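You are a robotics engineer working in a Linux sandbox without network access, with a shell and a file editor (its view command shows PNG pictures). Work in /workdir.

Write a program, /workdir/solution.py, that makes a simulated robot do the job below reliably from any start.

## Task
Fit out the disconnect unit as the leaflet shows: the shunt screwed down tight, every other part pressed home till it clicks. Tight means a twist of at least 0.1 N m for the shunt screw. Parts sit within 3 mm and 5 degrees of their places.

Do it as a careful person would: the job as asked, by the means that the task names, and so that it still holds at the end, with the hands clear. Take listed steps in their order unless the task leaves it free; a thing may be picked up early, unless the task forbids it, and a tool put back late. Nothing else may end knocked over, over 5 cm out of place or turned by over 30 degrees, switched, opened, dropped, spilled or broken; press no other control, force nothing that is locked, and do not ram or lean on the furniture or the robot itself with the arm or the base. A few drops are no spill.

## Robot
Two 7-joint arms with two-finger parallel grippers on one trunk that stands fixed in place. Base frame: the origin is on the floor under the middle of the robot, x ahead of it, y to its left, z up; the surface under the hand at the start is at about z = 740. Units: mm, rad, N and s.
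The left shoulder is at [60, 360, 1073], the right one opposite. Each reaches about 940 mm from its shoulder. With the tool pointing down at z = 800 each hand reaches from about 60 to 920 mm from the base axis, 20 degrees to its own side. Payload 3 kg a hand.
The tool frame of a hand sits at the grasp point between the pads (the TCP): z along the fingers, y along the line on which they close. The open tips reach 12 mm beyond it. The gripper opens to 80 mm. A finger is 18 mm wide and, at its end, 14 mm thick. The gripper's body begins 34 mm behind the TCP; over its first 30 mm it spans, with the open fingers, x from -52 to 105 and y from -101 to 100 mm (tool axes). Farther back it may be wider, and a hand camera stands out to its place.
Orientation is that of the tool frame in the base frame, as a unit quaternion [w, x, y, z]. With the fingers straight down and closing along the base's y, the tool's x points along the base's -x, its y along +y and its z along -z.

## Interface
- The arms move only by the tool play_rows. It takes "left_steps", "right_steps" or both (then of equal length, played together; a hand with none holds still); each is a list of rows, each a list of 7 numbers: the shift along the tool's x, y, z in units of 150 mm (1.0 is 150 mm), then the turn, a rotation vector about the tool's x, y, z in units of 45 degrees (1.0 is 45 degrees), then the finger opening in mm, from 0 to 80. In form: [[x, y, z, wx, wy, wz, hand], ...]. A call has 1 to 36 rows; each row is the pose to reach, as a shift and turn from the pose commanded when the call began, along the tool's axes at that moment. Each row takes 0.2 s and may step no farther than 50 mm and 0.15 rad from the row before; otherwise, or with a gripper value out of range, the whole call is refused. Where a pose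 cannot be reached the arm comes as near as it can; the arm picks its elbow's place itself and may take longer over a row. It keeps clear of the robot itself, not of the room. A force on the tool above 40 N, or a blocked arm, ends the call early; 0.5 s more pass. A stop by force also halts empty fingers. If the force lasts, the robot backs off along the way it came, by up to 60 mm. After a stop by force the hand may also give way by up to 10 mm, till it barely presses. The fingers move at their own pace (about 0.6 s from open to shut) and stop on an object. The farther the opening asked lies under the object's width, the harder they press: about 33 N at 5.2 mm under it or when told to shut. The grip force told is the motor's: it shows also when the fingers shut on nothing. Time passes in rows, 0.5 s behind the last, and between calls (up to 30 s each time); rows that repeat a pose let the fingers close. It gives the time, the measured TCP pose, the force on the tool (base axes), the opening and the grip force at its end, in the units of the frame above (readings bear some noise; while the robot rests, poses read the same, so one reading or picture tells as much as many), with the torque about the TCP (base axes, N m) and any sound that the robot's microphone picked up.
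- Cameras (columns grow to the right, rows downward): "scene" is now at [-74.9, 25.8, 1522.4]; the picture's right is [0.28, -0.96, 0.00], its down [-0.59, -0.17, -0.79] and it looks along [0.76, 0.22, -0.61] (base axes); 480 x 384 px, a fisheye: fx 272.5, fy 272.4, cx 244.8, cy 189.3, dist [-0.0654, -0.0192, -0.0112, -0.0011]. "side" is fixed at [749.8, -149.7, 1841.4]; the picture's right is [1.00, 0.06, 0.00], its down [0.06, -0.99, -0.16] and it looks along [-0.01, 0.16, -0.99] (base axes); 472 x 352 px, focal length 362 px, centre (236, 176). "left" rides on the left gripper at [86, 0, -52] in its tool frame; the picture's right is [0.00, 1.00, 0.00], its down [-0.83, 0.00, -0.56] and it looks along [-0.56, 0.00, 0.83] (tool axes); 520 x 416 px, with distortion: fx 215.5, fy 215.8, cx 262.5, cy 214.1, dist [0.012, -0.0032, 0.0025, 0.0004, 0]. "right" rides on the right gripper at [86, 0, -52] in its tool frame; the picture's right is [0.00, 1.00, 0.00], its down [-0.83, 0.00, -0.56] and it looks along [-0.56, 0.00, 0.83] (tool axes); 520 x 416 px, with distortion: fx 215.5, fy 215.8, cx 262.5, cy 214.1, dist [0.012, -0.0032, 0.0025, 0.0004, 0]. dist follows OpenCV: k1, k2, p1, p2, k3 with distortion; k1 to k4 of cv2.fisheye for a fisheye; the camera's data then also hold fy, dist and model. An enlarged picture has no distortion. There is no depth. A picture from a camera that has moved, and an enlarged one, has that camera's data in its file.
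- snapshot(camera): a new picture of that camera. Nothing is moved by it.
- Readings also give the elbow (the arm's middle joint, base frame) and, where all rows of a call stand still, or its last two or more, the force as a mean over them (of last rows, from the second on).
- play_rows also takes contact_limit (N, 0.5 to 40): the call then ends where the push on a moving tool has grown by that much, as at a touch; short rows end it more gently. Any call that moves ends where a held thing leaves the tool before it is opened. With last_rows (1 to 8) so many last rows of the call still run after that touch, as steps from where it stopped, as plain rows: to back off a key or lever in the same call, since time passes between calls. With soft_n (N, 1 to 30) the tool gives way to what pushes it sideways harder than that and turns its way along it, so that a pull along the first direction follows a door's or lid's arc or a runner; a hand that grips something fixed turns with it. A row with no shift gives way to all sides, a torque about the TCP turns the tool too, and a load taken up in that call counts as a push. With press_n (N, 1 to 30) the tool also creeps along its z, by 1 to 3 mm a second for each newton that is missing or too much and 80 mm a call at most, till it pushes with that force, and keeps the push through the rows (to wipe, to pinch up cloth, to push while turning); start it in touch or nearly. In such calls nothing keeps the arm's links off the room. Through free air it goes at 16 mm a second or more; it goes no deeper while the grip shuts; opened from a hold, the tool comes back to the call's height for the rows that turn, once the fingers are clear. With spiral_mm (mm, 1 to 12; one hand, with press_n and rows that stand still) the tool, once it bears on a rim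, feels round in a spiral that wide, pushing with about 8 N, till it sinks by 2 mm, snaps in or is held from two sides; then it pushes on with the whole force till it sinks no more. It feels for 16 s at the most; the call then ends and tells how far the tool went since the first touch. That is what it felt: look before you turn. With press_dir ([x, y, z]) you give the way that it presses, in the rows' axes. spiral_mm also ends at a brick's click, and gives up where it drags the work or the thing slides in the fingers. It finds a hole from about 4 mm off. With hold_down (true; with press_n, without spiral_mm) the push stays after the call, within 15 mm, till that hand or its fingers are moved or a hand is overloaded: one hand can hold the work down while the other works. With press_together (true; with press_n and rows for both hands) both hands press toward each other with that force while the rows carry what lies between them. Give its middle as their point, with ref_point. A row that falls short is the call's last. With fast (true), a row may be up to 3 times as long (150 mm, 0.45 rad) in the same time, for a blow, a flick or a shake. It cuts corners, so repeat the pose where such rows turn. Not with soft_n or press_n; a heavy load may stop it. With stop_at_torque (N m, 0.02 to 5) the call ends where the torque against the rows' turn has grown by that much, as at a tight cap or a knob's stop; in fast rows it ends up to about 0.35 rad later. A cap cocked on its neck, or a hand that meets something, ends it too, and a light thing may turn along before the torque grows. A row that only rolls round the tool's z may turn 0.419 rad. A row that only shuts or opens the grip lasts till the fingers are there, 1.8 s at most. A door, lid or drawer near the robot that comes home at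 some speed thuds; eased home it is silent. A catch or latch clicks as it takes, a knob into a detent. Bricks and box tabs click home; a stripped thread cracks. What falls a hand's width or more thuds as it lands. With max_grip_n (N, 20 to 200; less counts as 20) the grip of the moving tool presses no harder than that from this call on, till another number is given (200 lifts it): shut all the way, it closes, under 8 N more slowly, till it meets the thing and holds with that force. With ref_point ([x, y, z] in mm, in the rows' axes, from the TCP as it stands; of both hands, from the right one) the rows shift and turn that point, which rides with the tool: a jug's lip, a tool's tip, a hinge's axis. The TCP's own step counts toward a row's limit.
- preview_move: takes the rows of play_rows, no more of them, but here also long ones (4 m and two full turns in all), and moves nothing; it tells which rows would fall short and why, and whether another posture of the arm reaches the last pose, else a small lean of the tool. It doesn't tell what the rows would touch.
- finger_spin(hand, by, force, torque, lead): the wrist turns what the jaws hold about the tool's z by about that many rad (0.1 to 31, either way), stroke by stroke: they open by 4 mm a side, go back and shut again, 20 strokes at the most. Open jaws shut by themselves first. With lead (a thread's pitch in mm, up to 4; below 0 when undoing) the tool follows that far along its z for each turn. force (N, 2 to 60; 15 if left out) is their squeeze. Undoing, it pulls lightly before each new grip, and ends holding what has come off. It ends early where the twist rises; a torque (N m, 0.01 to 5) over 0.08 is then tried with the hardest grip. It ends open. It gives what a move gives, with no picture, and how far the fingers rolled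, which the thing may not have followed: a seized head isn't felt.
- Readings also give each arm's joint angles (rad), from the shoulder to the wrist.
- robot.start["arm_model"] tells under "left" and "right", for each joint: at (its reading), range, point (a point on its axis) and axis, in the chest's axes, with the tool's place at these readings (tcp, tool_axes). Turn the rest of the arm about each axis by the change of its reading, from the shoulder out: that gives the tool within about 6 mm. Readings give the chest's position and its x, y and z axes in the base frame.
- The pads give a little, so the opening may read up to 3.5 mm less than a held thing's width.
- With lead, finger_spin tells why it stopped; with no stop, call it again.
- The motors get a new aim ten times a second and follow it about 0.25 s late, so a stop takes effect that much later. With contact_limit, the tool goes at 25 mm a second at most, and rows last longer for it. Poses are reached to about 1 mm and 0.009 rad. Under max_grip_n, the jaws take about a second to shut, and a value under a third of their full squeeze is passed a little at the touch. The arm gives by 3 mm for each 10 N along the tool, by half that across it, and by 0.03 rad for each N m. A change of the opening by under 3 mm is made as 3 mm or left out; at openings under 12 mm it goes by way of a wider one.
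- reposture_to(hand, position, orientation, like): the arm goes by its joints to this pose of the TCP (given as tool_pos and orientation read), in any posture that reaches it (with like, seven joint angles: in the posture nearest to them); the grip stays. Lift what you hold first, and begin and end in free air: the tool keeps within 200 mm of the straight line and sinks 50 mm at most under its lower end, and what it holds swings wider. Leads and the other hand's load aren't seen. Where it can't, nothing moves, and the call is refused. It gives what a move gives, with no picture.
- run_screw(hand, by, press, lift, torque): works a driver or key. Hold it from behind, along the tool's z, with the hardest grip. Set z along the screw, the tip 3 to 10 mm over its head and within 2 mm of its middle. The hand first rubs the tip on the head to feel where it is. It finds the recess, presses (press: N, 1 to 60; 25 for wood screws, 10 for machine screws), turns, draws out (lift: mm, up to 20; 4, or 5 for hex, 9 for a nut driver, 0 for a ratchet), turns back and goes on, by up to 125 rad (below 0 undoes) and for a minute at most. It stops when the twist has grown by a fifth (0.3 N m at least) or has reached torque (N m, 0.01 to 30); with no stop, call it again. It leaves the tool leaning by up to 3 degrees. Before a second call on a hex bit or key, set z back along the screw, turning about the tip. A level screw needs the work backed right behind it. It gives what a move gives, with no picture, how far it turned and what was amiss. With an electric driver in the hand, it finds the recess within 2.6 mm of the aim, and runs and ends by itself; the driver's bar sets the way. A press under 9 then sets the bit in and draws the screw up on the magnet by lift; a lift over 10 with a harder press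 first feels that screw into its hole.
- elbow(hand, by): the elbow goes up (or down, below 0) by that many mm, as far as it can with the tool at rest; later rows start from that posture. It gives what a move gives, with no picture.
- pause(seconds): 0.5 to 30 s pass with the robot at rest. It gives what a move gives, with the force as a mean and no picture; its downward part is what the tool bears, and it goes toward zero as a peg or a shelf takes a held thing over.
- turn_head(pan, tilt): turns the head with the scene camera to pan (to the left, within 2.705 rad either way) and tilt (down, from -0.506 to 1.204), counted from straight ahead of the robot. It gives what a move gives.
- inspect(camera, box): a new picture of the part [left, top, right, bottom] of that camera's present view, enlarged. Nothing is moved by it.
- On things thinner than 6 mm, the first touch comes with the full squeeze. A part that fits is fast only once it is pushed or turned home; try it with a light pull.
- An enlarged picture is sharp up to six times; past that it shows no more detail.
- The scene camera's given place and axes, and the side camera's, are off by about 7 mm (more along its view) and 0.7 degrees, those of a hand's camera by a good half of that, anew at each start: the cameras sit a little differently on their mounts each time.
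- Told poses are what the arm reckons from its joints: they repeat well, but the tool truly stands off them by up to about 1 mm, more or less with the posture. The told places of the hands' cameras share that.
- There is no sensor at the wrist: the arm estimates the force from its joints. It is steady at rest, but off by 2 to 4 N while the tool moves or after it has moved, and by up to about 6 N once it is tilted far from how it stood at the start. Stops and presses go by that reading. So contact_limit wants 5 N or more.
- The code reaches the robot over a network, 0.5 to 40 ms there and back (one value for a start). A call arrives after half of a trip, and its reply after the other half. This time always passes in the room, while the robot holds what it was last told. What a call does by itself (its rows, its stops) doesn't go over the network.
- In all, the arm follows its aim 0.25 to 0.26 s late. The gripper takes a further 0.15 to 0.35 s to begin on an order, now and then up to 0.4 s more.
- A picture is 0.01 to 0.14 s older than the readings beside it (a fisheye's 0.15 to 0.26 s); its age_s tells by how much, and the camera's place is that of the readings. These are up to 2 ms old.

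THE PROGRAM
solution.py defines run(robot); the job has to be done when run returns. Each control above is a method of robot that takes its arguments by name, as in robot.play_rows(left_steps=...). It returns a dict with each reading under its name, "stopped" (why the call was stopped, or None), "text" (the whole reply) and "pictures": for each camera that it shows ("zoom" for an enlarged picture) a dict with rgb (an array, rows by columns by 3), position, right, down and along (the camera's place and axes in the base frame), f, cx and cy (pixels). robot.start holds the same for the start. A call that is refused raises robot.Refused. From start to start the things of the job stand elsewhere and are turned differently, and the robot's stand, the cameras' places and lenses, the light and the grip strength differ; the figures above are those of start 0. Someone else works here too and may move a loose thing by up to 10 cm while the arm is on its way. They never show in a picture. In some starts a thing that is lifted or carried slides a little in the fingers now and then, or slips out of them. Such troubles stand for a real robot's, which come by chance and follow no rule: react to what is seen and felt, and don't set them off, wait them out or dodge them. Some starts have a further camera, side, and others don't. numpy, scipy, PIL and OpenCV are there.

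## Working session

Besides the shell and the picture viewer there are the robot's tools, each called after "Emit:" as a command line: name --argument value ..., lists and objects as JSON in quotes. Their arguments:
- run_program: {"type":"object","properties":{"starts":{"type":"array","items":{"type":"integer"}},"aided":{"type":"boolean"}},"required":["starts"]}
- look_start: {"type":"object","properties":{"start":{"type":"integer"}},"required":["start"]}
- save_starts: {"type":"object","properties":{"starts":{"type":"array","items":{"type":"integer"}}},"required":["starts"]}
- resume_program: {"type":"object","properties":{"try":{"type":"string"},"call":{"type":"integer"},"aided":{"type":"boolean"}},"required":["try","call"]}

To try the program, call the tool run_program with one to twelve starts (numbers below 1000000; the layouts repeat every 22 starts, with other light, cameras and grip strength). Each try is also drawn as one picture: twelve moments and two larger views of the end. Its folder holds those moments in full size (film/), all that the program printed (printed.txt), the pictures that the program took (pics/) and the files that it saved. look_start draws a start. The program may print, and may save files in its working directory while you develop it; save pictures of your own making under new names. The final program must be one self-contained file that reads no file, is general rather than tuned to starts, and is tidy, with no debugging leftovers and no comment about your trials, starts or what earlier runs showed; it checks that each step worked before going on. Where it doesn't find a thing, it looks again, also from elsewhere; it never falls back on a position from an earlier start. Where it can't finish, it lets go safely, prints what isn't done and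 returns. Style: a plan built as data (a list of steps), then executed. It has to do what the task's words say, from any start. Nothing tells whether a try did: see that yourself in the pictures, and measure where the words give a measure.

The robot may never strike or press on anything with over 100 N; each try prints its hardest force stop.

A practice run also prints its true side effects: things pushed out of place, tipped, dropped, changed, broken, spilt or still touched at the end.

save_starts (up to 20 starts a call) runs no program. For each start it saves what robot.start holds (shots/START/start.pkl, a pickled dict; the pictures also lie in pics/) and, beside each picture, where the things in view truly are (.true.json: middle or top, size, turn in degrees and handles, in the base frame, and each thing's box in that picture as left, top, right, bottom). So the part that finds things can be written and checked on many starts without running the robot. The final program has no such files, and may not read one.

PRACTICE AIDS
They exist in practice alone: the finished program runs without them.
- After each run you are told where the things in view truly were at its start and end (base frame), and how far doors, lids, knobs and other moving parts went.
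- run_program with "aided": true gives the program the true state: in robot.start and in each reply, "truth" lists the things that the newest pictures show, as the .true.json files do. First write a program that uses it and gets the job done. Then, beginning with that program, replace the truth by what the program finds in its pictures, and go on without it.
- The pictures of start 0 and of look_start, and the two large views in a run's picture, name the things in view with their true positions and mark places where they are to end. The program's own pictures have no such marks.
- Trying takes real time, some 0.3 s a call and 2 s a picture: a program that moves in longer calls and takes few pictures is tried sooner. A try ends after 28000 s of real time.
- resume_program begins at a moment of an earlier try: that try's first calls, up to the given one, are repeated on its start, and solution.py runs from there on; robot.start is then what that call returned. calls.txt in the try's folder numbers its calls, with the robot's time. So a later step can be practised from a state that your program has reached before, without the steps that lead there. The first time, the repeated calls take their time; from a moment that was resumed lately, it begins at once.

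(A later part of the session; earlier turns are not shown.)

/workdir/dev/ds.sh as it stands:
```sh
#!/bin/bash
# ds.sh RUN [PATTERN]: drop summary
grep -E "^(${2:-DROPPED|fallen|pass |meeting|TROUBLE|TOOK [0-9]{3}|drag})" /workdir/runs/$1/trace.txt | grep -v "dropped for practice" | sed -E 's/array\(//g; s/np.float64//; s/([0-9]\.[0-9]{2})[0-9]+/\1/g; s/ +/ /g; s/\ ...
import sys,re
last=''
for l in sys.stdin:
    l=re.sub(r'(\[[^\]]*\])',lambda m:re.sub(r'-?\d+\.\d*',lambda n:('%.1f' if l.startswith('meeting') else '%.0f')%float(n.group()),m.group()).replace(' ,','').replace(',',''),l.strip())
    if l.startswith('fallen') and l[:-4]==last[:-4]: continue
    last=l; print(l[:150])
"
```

Emit:
run_program --starts '[206,207,208]' --aided true

```text
start 206: the program ran to its end; ended at 14413 s after 2070 calls; force stops 64, the hardest at 74 N; side effects: du heat on the floor; du main on the floor; picture: runs/038_start206/film.png
truly, at the start (base frame, mm): copper shunt middle [869.0, -255.0, 750.0], turned -60.0 degrees; shunt screw middle [634.0, -314.0, 762.0], turned -112.0 degrees; shunt screw middle [623.0, -342.0, 762.0], turned -112.0 degrees; cartridge fuse middle [658.0, -257.0, 771.0], turned -112.0 degrees; precharge resistor middle [708.0, 174.0, 761.0], turned -89.0 degrees; precharge relay middle [706.0, 360.0, 765.0], turned -89.0 degrees; heater relay middle [706.0, 310.0, 765.0], turned -89.0 degrees; large blade fuse middle [707.0, 262.0, 763.0], turned -89.0 degrees; large blade fuse middle [708.0, 228.0, 763.0], turned -89.0 degrees; clear cover middle [850.0, 296.0, 776.0], turned -97.0 degrees; service plug middle [606.0, -385.0, 771.0], turned -112.0 degrees; fuse holder middle [634.0, -314.0, 755.0], turned -112.0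 degrees; electric cross screwdriver middle [847.0, -372.0, 899.0], turned -106.0 degrees; way bar (green end pushed in: it drives in; red: o middle [842.0, -370.0, 848.0], slid to 5.0 (shut -5.0, open 5.0); relay holder middle [707.0, 262.0, 749.0], turned -89.0 degrees; electric cross screwdriver shaft middle [847.0, -372.0, 795.0], turned to -0.0 degrees (shut 0.0, open 360.0)
truly, at the end (base frame, mm): copper shunt middle [971.0, -235.0, 750.0], turned -78.0 degrees; shunt screw middle [733.0, -29.0, 796.0], turned -47.0 degrees; shunt screw middle [792.0, -103.0, 780.0], turned -161.0 degrees; cartridge fuse middle [665.0, 47.0, 7.0], turned 58.0 degrees; precharge resistor middle [764.0, -2.0, 783.0], turned -112.0 degrees; precharge relay middle [705.0, 360.0, 765.0], turned -89.0 degrees; heater relay middle [307.0, 368.0, 14.0], turned 103.0 degrees; large blade fuse middle [707.0, 262.0, 763.0], turned -89.0 degrees; large blade fuse middle [707.0, 228.0, 763.0], turned -89.0 degrees; clear cover middle [850.0, 297.0, 776.0], turned -97.0 degrees; service plug middle [606.0, -385.0, 771.0], turned -112.0 degrees; electric cross screwdriver middle [847.0, -372.0, 899.0], turned -106.0 degrees; way bar (green end pushed in: it drives in; red: o middle [842.0, -370.0, 848.0], slid to 5.0 (shut -5.0, open 5.0); electric cross screwdriver shaft middle [847.0, -372.0, 795.0], turned to -0.0 degrees (shut 0.0, open 360.0); tool block middle [848.0, -372.0, 775.0], turned -106.0 degrees; fuse holder middle [634.0, -315.0, 755.0], turned -112.0 degrees
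truly, parts that move: way bar (green end pushed in: it drives in; red: o slides from -5 (shut) to 5 (open) mm: 5 at the start, 5 to 5 on the way, 5 at the end; electric cross screwdriver shaft turns from 0 (shut) to 360 (open) degrees: -0 at the start, -0 to -0 on the way, -0 at the end
 arm does not get away from the work
put back what is held: the right arm was stopped: stopped in row 2 (right hand): the force on the tool passed its limit at 47 N (the readings are from after the stop); the commanded pose is now the measured one
press the cover home: the right arm does not get away from the work
press the cover home: the right arm does not get away from the work
put back what is held: the right arm was stopped: stopped in row 2 (right hand): the force on the tool passed its limit at 45 N (the readings are from after the stop); the commanded pose is now the measured one
press the cover home: the right arm does not get away from the work
press the cover home: the right arm does not get away from the work
put back what is held: the right arm was stopped: stopped in row 2 (right hand): the force on the tool passed its limit at 45 N (the readings are from after the stop); the commanded pose is now the measured one
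press the service plug home: the right arm was stopped: stopped in row 2 (right hand): the force on the tool passed its limit at 54 N (the readings are from after the stop); the commanded pose is now the measured one
press the service plug home: the right arm was stopped: stopped in row 2 (right hand): the force on the tool passed its limit at 47 N (the readings are from after the stop); the commanded pose is now the measured one
put back what is held: the right arm was stopped: stopped in row 2 (right hand): the force on the tool passed its limit at 47 N (the readings are from after the stop); the commanded pose is now the measured one
press the service plug home: the right arm was stopped: stopped in row 2 (right hand): the force on the tool passed its limit at 46 N (the readings are from after the stop); the commanded pose is now the measured one
press the service plug home: the right arm was stopped: stopped in row 2 (right hand): the force on the tool passed its limit at 46 N (the readings are from after the stop); the commanded pose is now the measured one
put back what is held: the right arm was stopped: stopped in row 3 (right hand): the force on the tool passed its limit at 61 N (the readings are from after the stop); the commanded pose is now the measured one
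FAILED ['lay the shunt in its nest', 'press the resistor home', 'press the cartridge fuse home', 'press the white relay home', 'press the orange relay home', 'press the blue fuse home', 'press the red fuse home', 'press the cover home', 'press the service plug home']

start 207: the program ran to its end; ended at 6682 s after 1360 calls; force stops 0; side effects: du heat on the floor; picture: runs/038_start207/film.png
truly, at the start (base frame, mm): copper shunt middle [886.0, -268.0, 750.0], turned -90.0 degrees; shunt screw middle [647.0, -282.0, 762.0], turned -53.0 degrees; shunt screw middle [665.0, -306.0, 762.0], turned -53.0 degrees; cartridge fuse middle [610.0, -232.0, 771.0], turned -53.0 degrees; precharge resistor middle [663.0, 150.0, 761.0], turned -107.0 degrees; precharge relay middle [716.0, 328.0, 765.0], turned -107.0 degrees; heater relay middle [702.0, 280.0, 765.0], turned -107.0 degrees; large blade fuse middle [688.0, 234.0, 763.0], turned -107.0 degrees; large blade fuse middle [678.0, 202.0, 763.0], turned -107.0 degrees; clear cover middle [888.0, 263.0, 776.0], turned -94.0 degrees; service plug middle [692.0, -343.0, 771.0], turned -53.0 degrees; fuse holder middle [647.0, -282.0, 755.0], turned -53.0 degrees; electric cross screwdriver middle [851.0, -399.0, 899.0], turned -111.0 degrees; way bar (green end pushed in: it drives in; red: o middle [847.0, -397.0, 848.0], slid to 5.0 (shut -5.0, open 5.0); relay holder middle [688.0, 234.0, 749.0], turned -107.0 degrees; electric cross screwdriver shaft middle [852.0, -399.0, 795.0], turned to -0.0 degrees (shut 0.0, open 360.0)
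truly, at the end (base frame, mm): copper shunt middle [733.0, -55.0, 798.0], turned -90.0 degrees; shunt screw middle [733.0, -29.0, 796.0], turned 21.0 degrees; shunt screw middle [733.0, -81.0, 796.0], turned -84.0 degrees; cartridge fuse middle [770.0, -60.0, 793.0], turned 90.0 degrees; precharge resistor middle [681.0, -503.0, 747.0], turned 16.0 degrees; precharge relay middle [800.0, 38.0, 796.0], turned -90.0 degrees; heater relay middle [62.0, 663.0, 14.0], turned 105.0 degrees; large blade fuse middle [742.0, 42.0, 793.0], turned -90.0 degrees; large blade fuse middle [742.0, 12.0, 793.0], turned -90.0 degrees; clear cover middle [770.0, -50.0, 806.0], turned -90.0 degrees; service plug middle [765.0, -314.0, 758.0], turned -75.0 degrees; electric cross screwdriver middle [851.0, -399.0, 899.0], turned -111.0 degrees; way bar (green end pushed in: it drives in; red: o middle [847.0, -397.0, 848.0], slid to 5.0 (shut -5.0, open 5.0); electric cross screwdriver shaft middle [852.0, -399.0, 795.0], turned to -0.0 degrees (shut 0.0, open 360.0); tool block middle [852.0, -399.0, 775.0], turned -111.0 degrees; fuse holder middle [647.0, -282.0, 755.0], turned -53.0 degrees
truly, parts that move: way bar (green end pushed in: it drives in; red: o slides from -5 (shut) to 5 (open) mm: 5 at the start, 5 to 5 on the way, 5 at the end; electric cross screwdriver shaft turns from 0 (shut) to 360 (open) degrees: -0 at the start, -0 to -0 on the way, -0 at the end
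lay the shunt in its nest: dropped for practice
lay the shunt in its nest: the right arm was stopped: stopped in row 5 (right hand): the held thing left the tool; the commanded pose is now the measured one
stand the second screw in the shunt: dropped for practice
press the resistor home: dropped for practice
press the resistor home: the resistor could not be picked up
press the resistor home: the resistor could not be picked up
press the resistor home: the resistor could not be picked up
press the cartridge fuse home: dropped for practice
press the white relay home: dropped for practice
press the white relay home: the right arm was stopped: stopped in row 15 (right hand): the held thing left the tool; the commanded pose is now the measured one
press the white relay home: the white relay is not between the jaws
press the white relay home: the white relay is not to be found
press the orange relay home: dropped for practice
press the blue fuse home: dropped for practice
press the red fuse home: dropped for practice
press the cover home: dropped for practice
press the service plug home: dropped for practice
press the service plug home: the service plug could not be picked up
press the service plug home: the service plug could not be picked up
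press the service plug home: the service plug could not be picked up
FAILED ['press the resistor home', 'press the white relay home', 'press the service plug home']

start 208: the program ran to its end; ended at 2786 s after 993 calls; force stops 1, the hardest at 40 N; side effects: none; picture: runs/038_start208/film.png
truly, at the start (base frame, mm): copper shunt middle [795.0, -303.0, 750.0], turned -111.0 degrees; shunt screw middle [631.0, -255.0, 762.0], turned -58.0 degrees; shunt screw middle [647.0, -280.0, 762.0], turned -58.0 degrees; cartridge fuse middle [599.0, -202.0, 771.0], turned -58.0 degrees; precharge resistor middle [636.0, 60.0, 761.0], turned -97.0 degrees; precharge relay middle [659.0, 244.0, 765.0], turned -97.0 degrees; heater relay middle [652.0, 195.0, 765.0], turned -97.0 degrees; large blade fuse middle [647.0, 147.0, 763.0], turned -97.0 degrees; large blade fuse middle [642.0, 113.0, 763.0], turned -97.0 degrees; clear cover middle [787.0, 316.0, 776.0], turned -83.0 degrees; service plug middle [672.0, -319.0, 771.0], turned -58.0 degrees; fuse holder middle [631.0, -255.0, 755.0], turned -58.0 degrees; relay holder middle [647.0, 147.0, 749.0], turned -97.0 degrees; electric cross screwdriver middle [944.0, -364.0, 899.0], turned -121.0 degrees; way bar (green end pushed in: it drives in; red: o middle [940.0, -362.0, 848.0], slid to 5.0 (shut -5.0, open 5.0)
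truly, at the end (base frame, mm): copper shunt middle [733.0, -55.0, 798.0], turned -90.0 degrees; shunt screw middle [733.0, -81.0, 796.0], turned 107.0 degrees; cartridge fuse middle [770.0, -60.0, 793.0], turned 90.0 degrees; precharge resistor middle [642.0, 37.0, 765.0], turned 169.0 degrees; precharge relay middle [800.0, 38.0, 796.0], turned -89.0 degrees; heater relay middle [800.0, -8.0, 796.0], turned -90.0 degrees; large blade fuse middle [742.0, 42.0, 793.0], turned 90.0 degrees; large blade fuse middle [742.0, 12.0, 793.0], turned -90.0 degrees; clear cover middle [770.0, -50.0, 806.0], turned -90.0 degrees; service plug middle [769.0, -134.0, 826.0], turned 90.0 degrees; electric cross screwdriver middle [944.0, -364.0, 899.0], turned -121.0 degrees; way bar (green end pushed in: it drives in; red: o middle [940.0, -362.0, 848.0], slid to 5.0 (shut -5.0, open 5.0); electric cross screwdriver shaft middle [944.0, -364.0, 795.0], turned to -0.0 degrees (shut 0.0, open 360.0); tool block middle [945.0, -364.0, 775.0], turned -121.0 degrees; fuse holder middle [632.0, -254.0, 755.0], turned -58.0 degrees
truly, parts that move: way bar (green end pushed in: it drives in; red: o slides from -5 (shut) to 5 (open) mm: 5 at the start, 5 to 5 on the way, 5 at the end; electric cross screwdriver shaft turns from 0 (shut) to 360 (open) degrees: -0 at the start, -0 to -0 on the way, -0 at the end
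lay the shunt in its nest: dropped for practice
stand the second screw in the shunt: dropped for practice
stand the second screw in the shunt: the screw 2 could not be picked up
stand the second screw in the shunt: the screw 2 could not be picked up
stand the second screw in the shunt: the screw 2 could not be picked up
press the resistor home: dropped for practice
press the resistor home: the resistor has not clicked home
press the resistor home: the resistor has not clicked home
press the resistor home: the resistor has not clicked home
press the cartridge fuse home: dropped for practice
press the white relay home: dropped for practice
press the orange relay home: dropped for practice
press the blue fuse home: dropped for practice
press the red fuse home: dropped for practice
press the cover home: dropped for practice
press the service plug home: dropped for practice
FAILED ['stand the second screw in the shunt', 'press the resistor home']
```

```bash
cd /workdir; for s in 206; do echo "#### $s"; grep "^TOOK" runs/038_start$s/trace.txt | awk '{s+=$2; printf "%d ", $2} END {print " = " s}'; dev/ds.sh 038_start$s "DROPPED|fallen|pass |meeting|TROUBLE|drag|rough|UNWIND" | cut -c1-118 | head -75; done
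```

```text
#### 206
48 31 1519 33 1303 320 1296 20848 21 20 23 25 20  = 25507
DROPPED shunt [788 -138 866 -0 0 -70 ]
fallen shunt [757 -151 789 -79 -48 -62] 0.41 k006
fallen shunt [794 -131 876 3 -102 -1] 0.36 k008
fallen shunt [945 -214 778 -5 -96 -167] 0.41 k016
fallen shunt [774 -54 814 -11 -83 -90] 0.21 k017
fallen shunt [783 -76 810 -4 84 93] 0.18 k019
fallen shunt [970 -235 740 0 0 102] 0.95 k027
TROUBLE 2 no hand can get at the shunt call 110
fallen shunt [756 -151 788 -80 -46 -58] 0.41 k034
fallen shunt [782 -143 789 0 179 -180] 0.4 k036
fallen shunt [780 -124 810 47 -2 1] 0.37 k038
fallen shunt [813 33 824 2 94 -180] 0.39 k046
fallen shunt [957 -208 777 -11 -84 102] 0.56 k048
fallen shunt [775 -48 803 17 -94 -15] 0.22 k049
fallen shunt [971 -235 740 0 -0 102] 0.95 k057
TROUBLE 3 no hand can get at the shunt call 162
fallen shunt [773 -127 823 -2 -129 180] 0.38 k064
fallen shunt [762 -147 793 11 -126 5] 0.33 k072
fallen shunt [952 -218 780 -5 81 10 ] 0.56 k074
fallen shunt [785 -44 813 1 -90 -89] 0.19 k075
fallen shunt [970 -235 741 0 -0 102] 0.94 k083
TROUBLE 4 no hand can get at the shunt call 204
DROPPED screw 2 [708 -99 842 0 0 -3]
fallen screw 2 [694 -99 746 -78 -7 -8] 0.84 k097
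drag [692 -97 766 0 -150 165 ] ((-68.94), np.float64(-57.85)) 3.07
fallen screw 2 [690 -107 745 -70 -29 -5] 0.83 k105
drag [686 -107 763 0 -144 165 ] ((-68.94), np.float64(-57.85)) 5.26
fallen screw 2 [688 -112 745 -70 31 85] 0.86 k113
rough screw 2 right [688 -111 757 -0 -145 165 ] 10.9 9.9
fallen screw 2 [740 -556 745 -75 -1 -33] 0.86 k120
pass screw 2 right [0 -11 -10 0 110 90] ([0 1 10 0 159 -90 ]), 11, (7.84))
meeting left screw 2 [-0.9 0.1 0.0 -0.4 0.0 0.1] 0.94 k125
DROPPED resistor [779 -4 854 -0 0 -89]
fallen resistor [766 13 784 -2 132 87] 0.92 k131
rough resistor left [763 21 796 -0 180 165 ] 39.5 11.2
TROUBLE 7 the left arm fell short of its goal call 383
fallen resistor [771 -0 776 -11 8 -103] 0.98 k135
rough resistor right [782 8 799 0 -145 180 ] 28.2 17.4
TROUBLE 8 the resistor is not between the jaws call 402
fallen resistor [768 -2 778 14 -4 78] 0.92 k139
rough resistor right [783 9 801 -0 -165 180 ] 23.7 14.2
fallen resistor [768 -2 777 -16 1 -102] 0.99 k143
rough resistor right [779 7 799 -0 -145 180 ] 29.6 20.7
TROUBLE 9 the resistor is not between the jaws call 427
DROPPED cartridge fuse [710 -164 860 0 -0 -124]
fallen cartridge fuse [713 -73 770 4 -1 -90] 0.47 k153
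fallen cartridge fuse [713 4 768 8 -125 82] 0.59 k155
fallen cartridge fuse [734 -35 781 70 -65 108] 0.32 k163
UNWIND right [2 -1 -2 2 -1 1 -1] [720 -471 1069 -0 180 90]
fallen cartridge fuse [753 -54 783 68 -69 -92 ] 0.31 k177
fallen cartridge fuse [751 -87 789 73 -60 76] 0.35 k197
fallen cartridge fuse [752 -37 788 -54 73 -98 ] 0.44 k199
fallen cartridge fuse [774 -73 780 -22 119 69] 0.37 k213
fallen cartridge fuse [750 -84 787 65 -70 86 ] 0.42 k215
fallen cartridge fuse [752 -84 787 1 -155 175] 0.42 k217
UNWIND left [2 -1 -2 2 -1 1 -1] [720 471 1070 -0 -180 -90 ]
TROUBLE 11 the left arm fell short of its goal call 598
UNWIND left [2 -1 -1 1 -1 2 -1] [718 469 1071 0 180 -90 ]
fallen cartridge fuse [724 -22 777 73 -55 67] 0.35 k255
UNWIND right [2 -1 -2 2 -1 1 -1] [719 -470 1070 -0 -180 90]
fallen cartridge fuse [753 -53 782 -59 82 105] 0.34 k269
fallen cartridge fuse [786 -25 785 -0 -168 -125 ] 0.29 k271
fallen cartridge fuse [713 52 769 48 -89 19] 0.37 k279
fallen cartridge fuse [802 -18 819 -1 -4 21] 0.32 k287
fallen cartridge fuse [727 -33 792 0 2 92] 0.4 k289
fallen cartridge fuse [820 -18 786 5 -4 179] 0.35 k297
fallen cartridge fuse [774 -73 779 -86 14 109] 0.35 k305
fallen cartridge fuse [774 -74 780 -80 -37 47] 0.35 k313
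fallen cartridge fuse [768 -179 762 0 178 1] 0.43 k327
UNWIND left [2 -1 -2 2 -1 1 -1] [720 470 1069 0 180 -90]
UNWIND left [2 -1 -2 2 -1 1 -1] [720 470 1071 0 -180 -90]
fallen cartridge fuse [726 -78 793 -68 61 -22] 0.44 k347
TROUBLE 12 the cartridge fuse is not to be found call 802
fallen cartridge fuse [713 -17 769 67 71 2 ] 0.5 k379
UNWIND right [2 -1 -2 2 -1 1 -1] [719 -470 1070 -0 180 90 ]
```

```bash
cd /workdir && ls && wc -l src/* && cat build.sh final.sh
```

```text
__pycache__
build.sh
dev
final.sh
pics
runs
shots
solution.py
src
start0
view
   80 src/0_head.py
  231 src/1_things.py
  263 src/2_vision.py
  198 src/3a_arm.py
  104 src/3b_grasps.py
  339 src/4_bench.py
  335 src/5a_steps.py
   85 src/5b_passing.py
   67 src/6_driver.py
  107 src/7_plan.py
 1809 total
#!/bin/bash
cd /workdir; cat src/[0-9]*.py > solution.py
for f in "$@"; do cat dev/$f.py >> solution.py; done
python3 -m py_compile solution.py && wc -l solution.py
#!/bin/bash
# builds solution.py without the development lines
cd /workdir; python3 - <<'PY'
import glob,re
parts=[''.join(l for l in open(f) if not l.rstrip().endswith('# DEV')).strip('\n') for f in sorted(glob.glob('src/[0-9]*.py'))]
open('solution.py','w').write('\n\n\n'.join(parts)+'\n')
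PY
python3 -m py_compile solution.py && wc -l solution.py; grep -n -E "log\(|DEV|spy|on_trouble|save_state" solution.py
```

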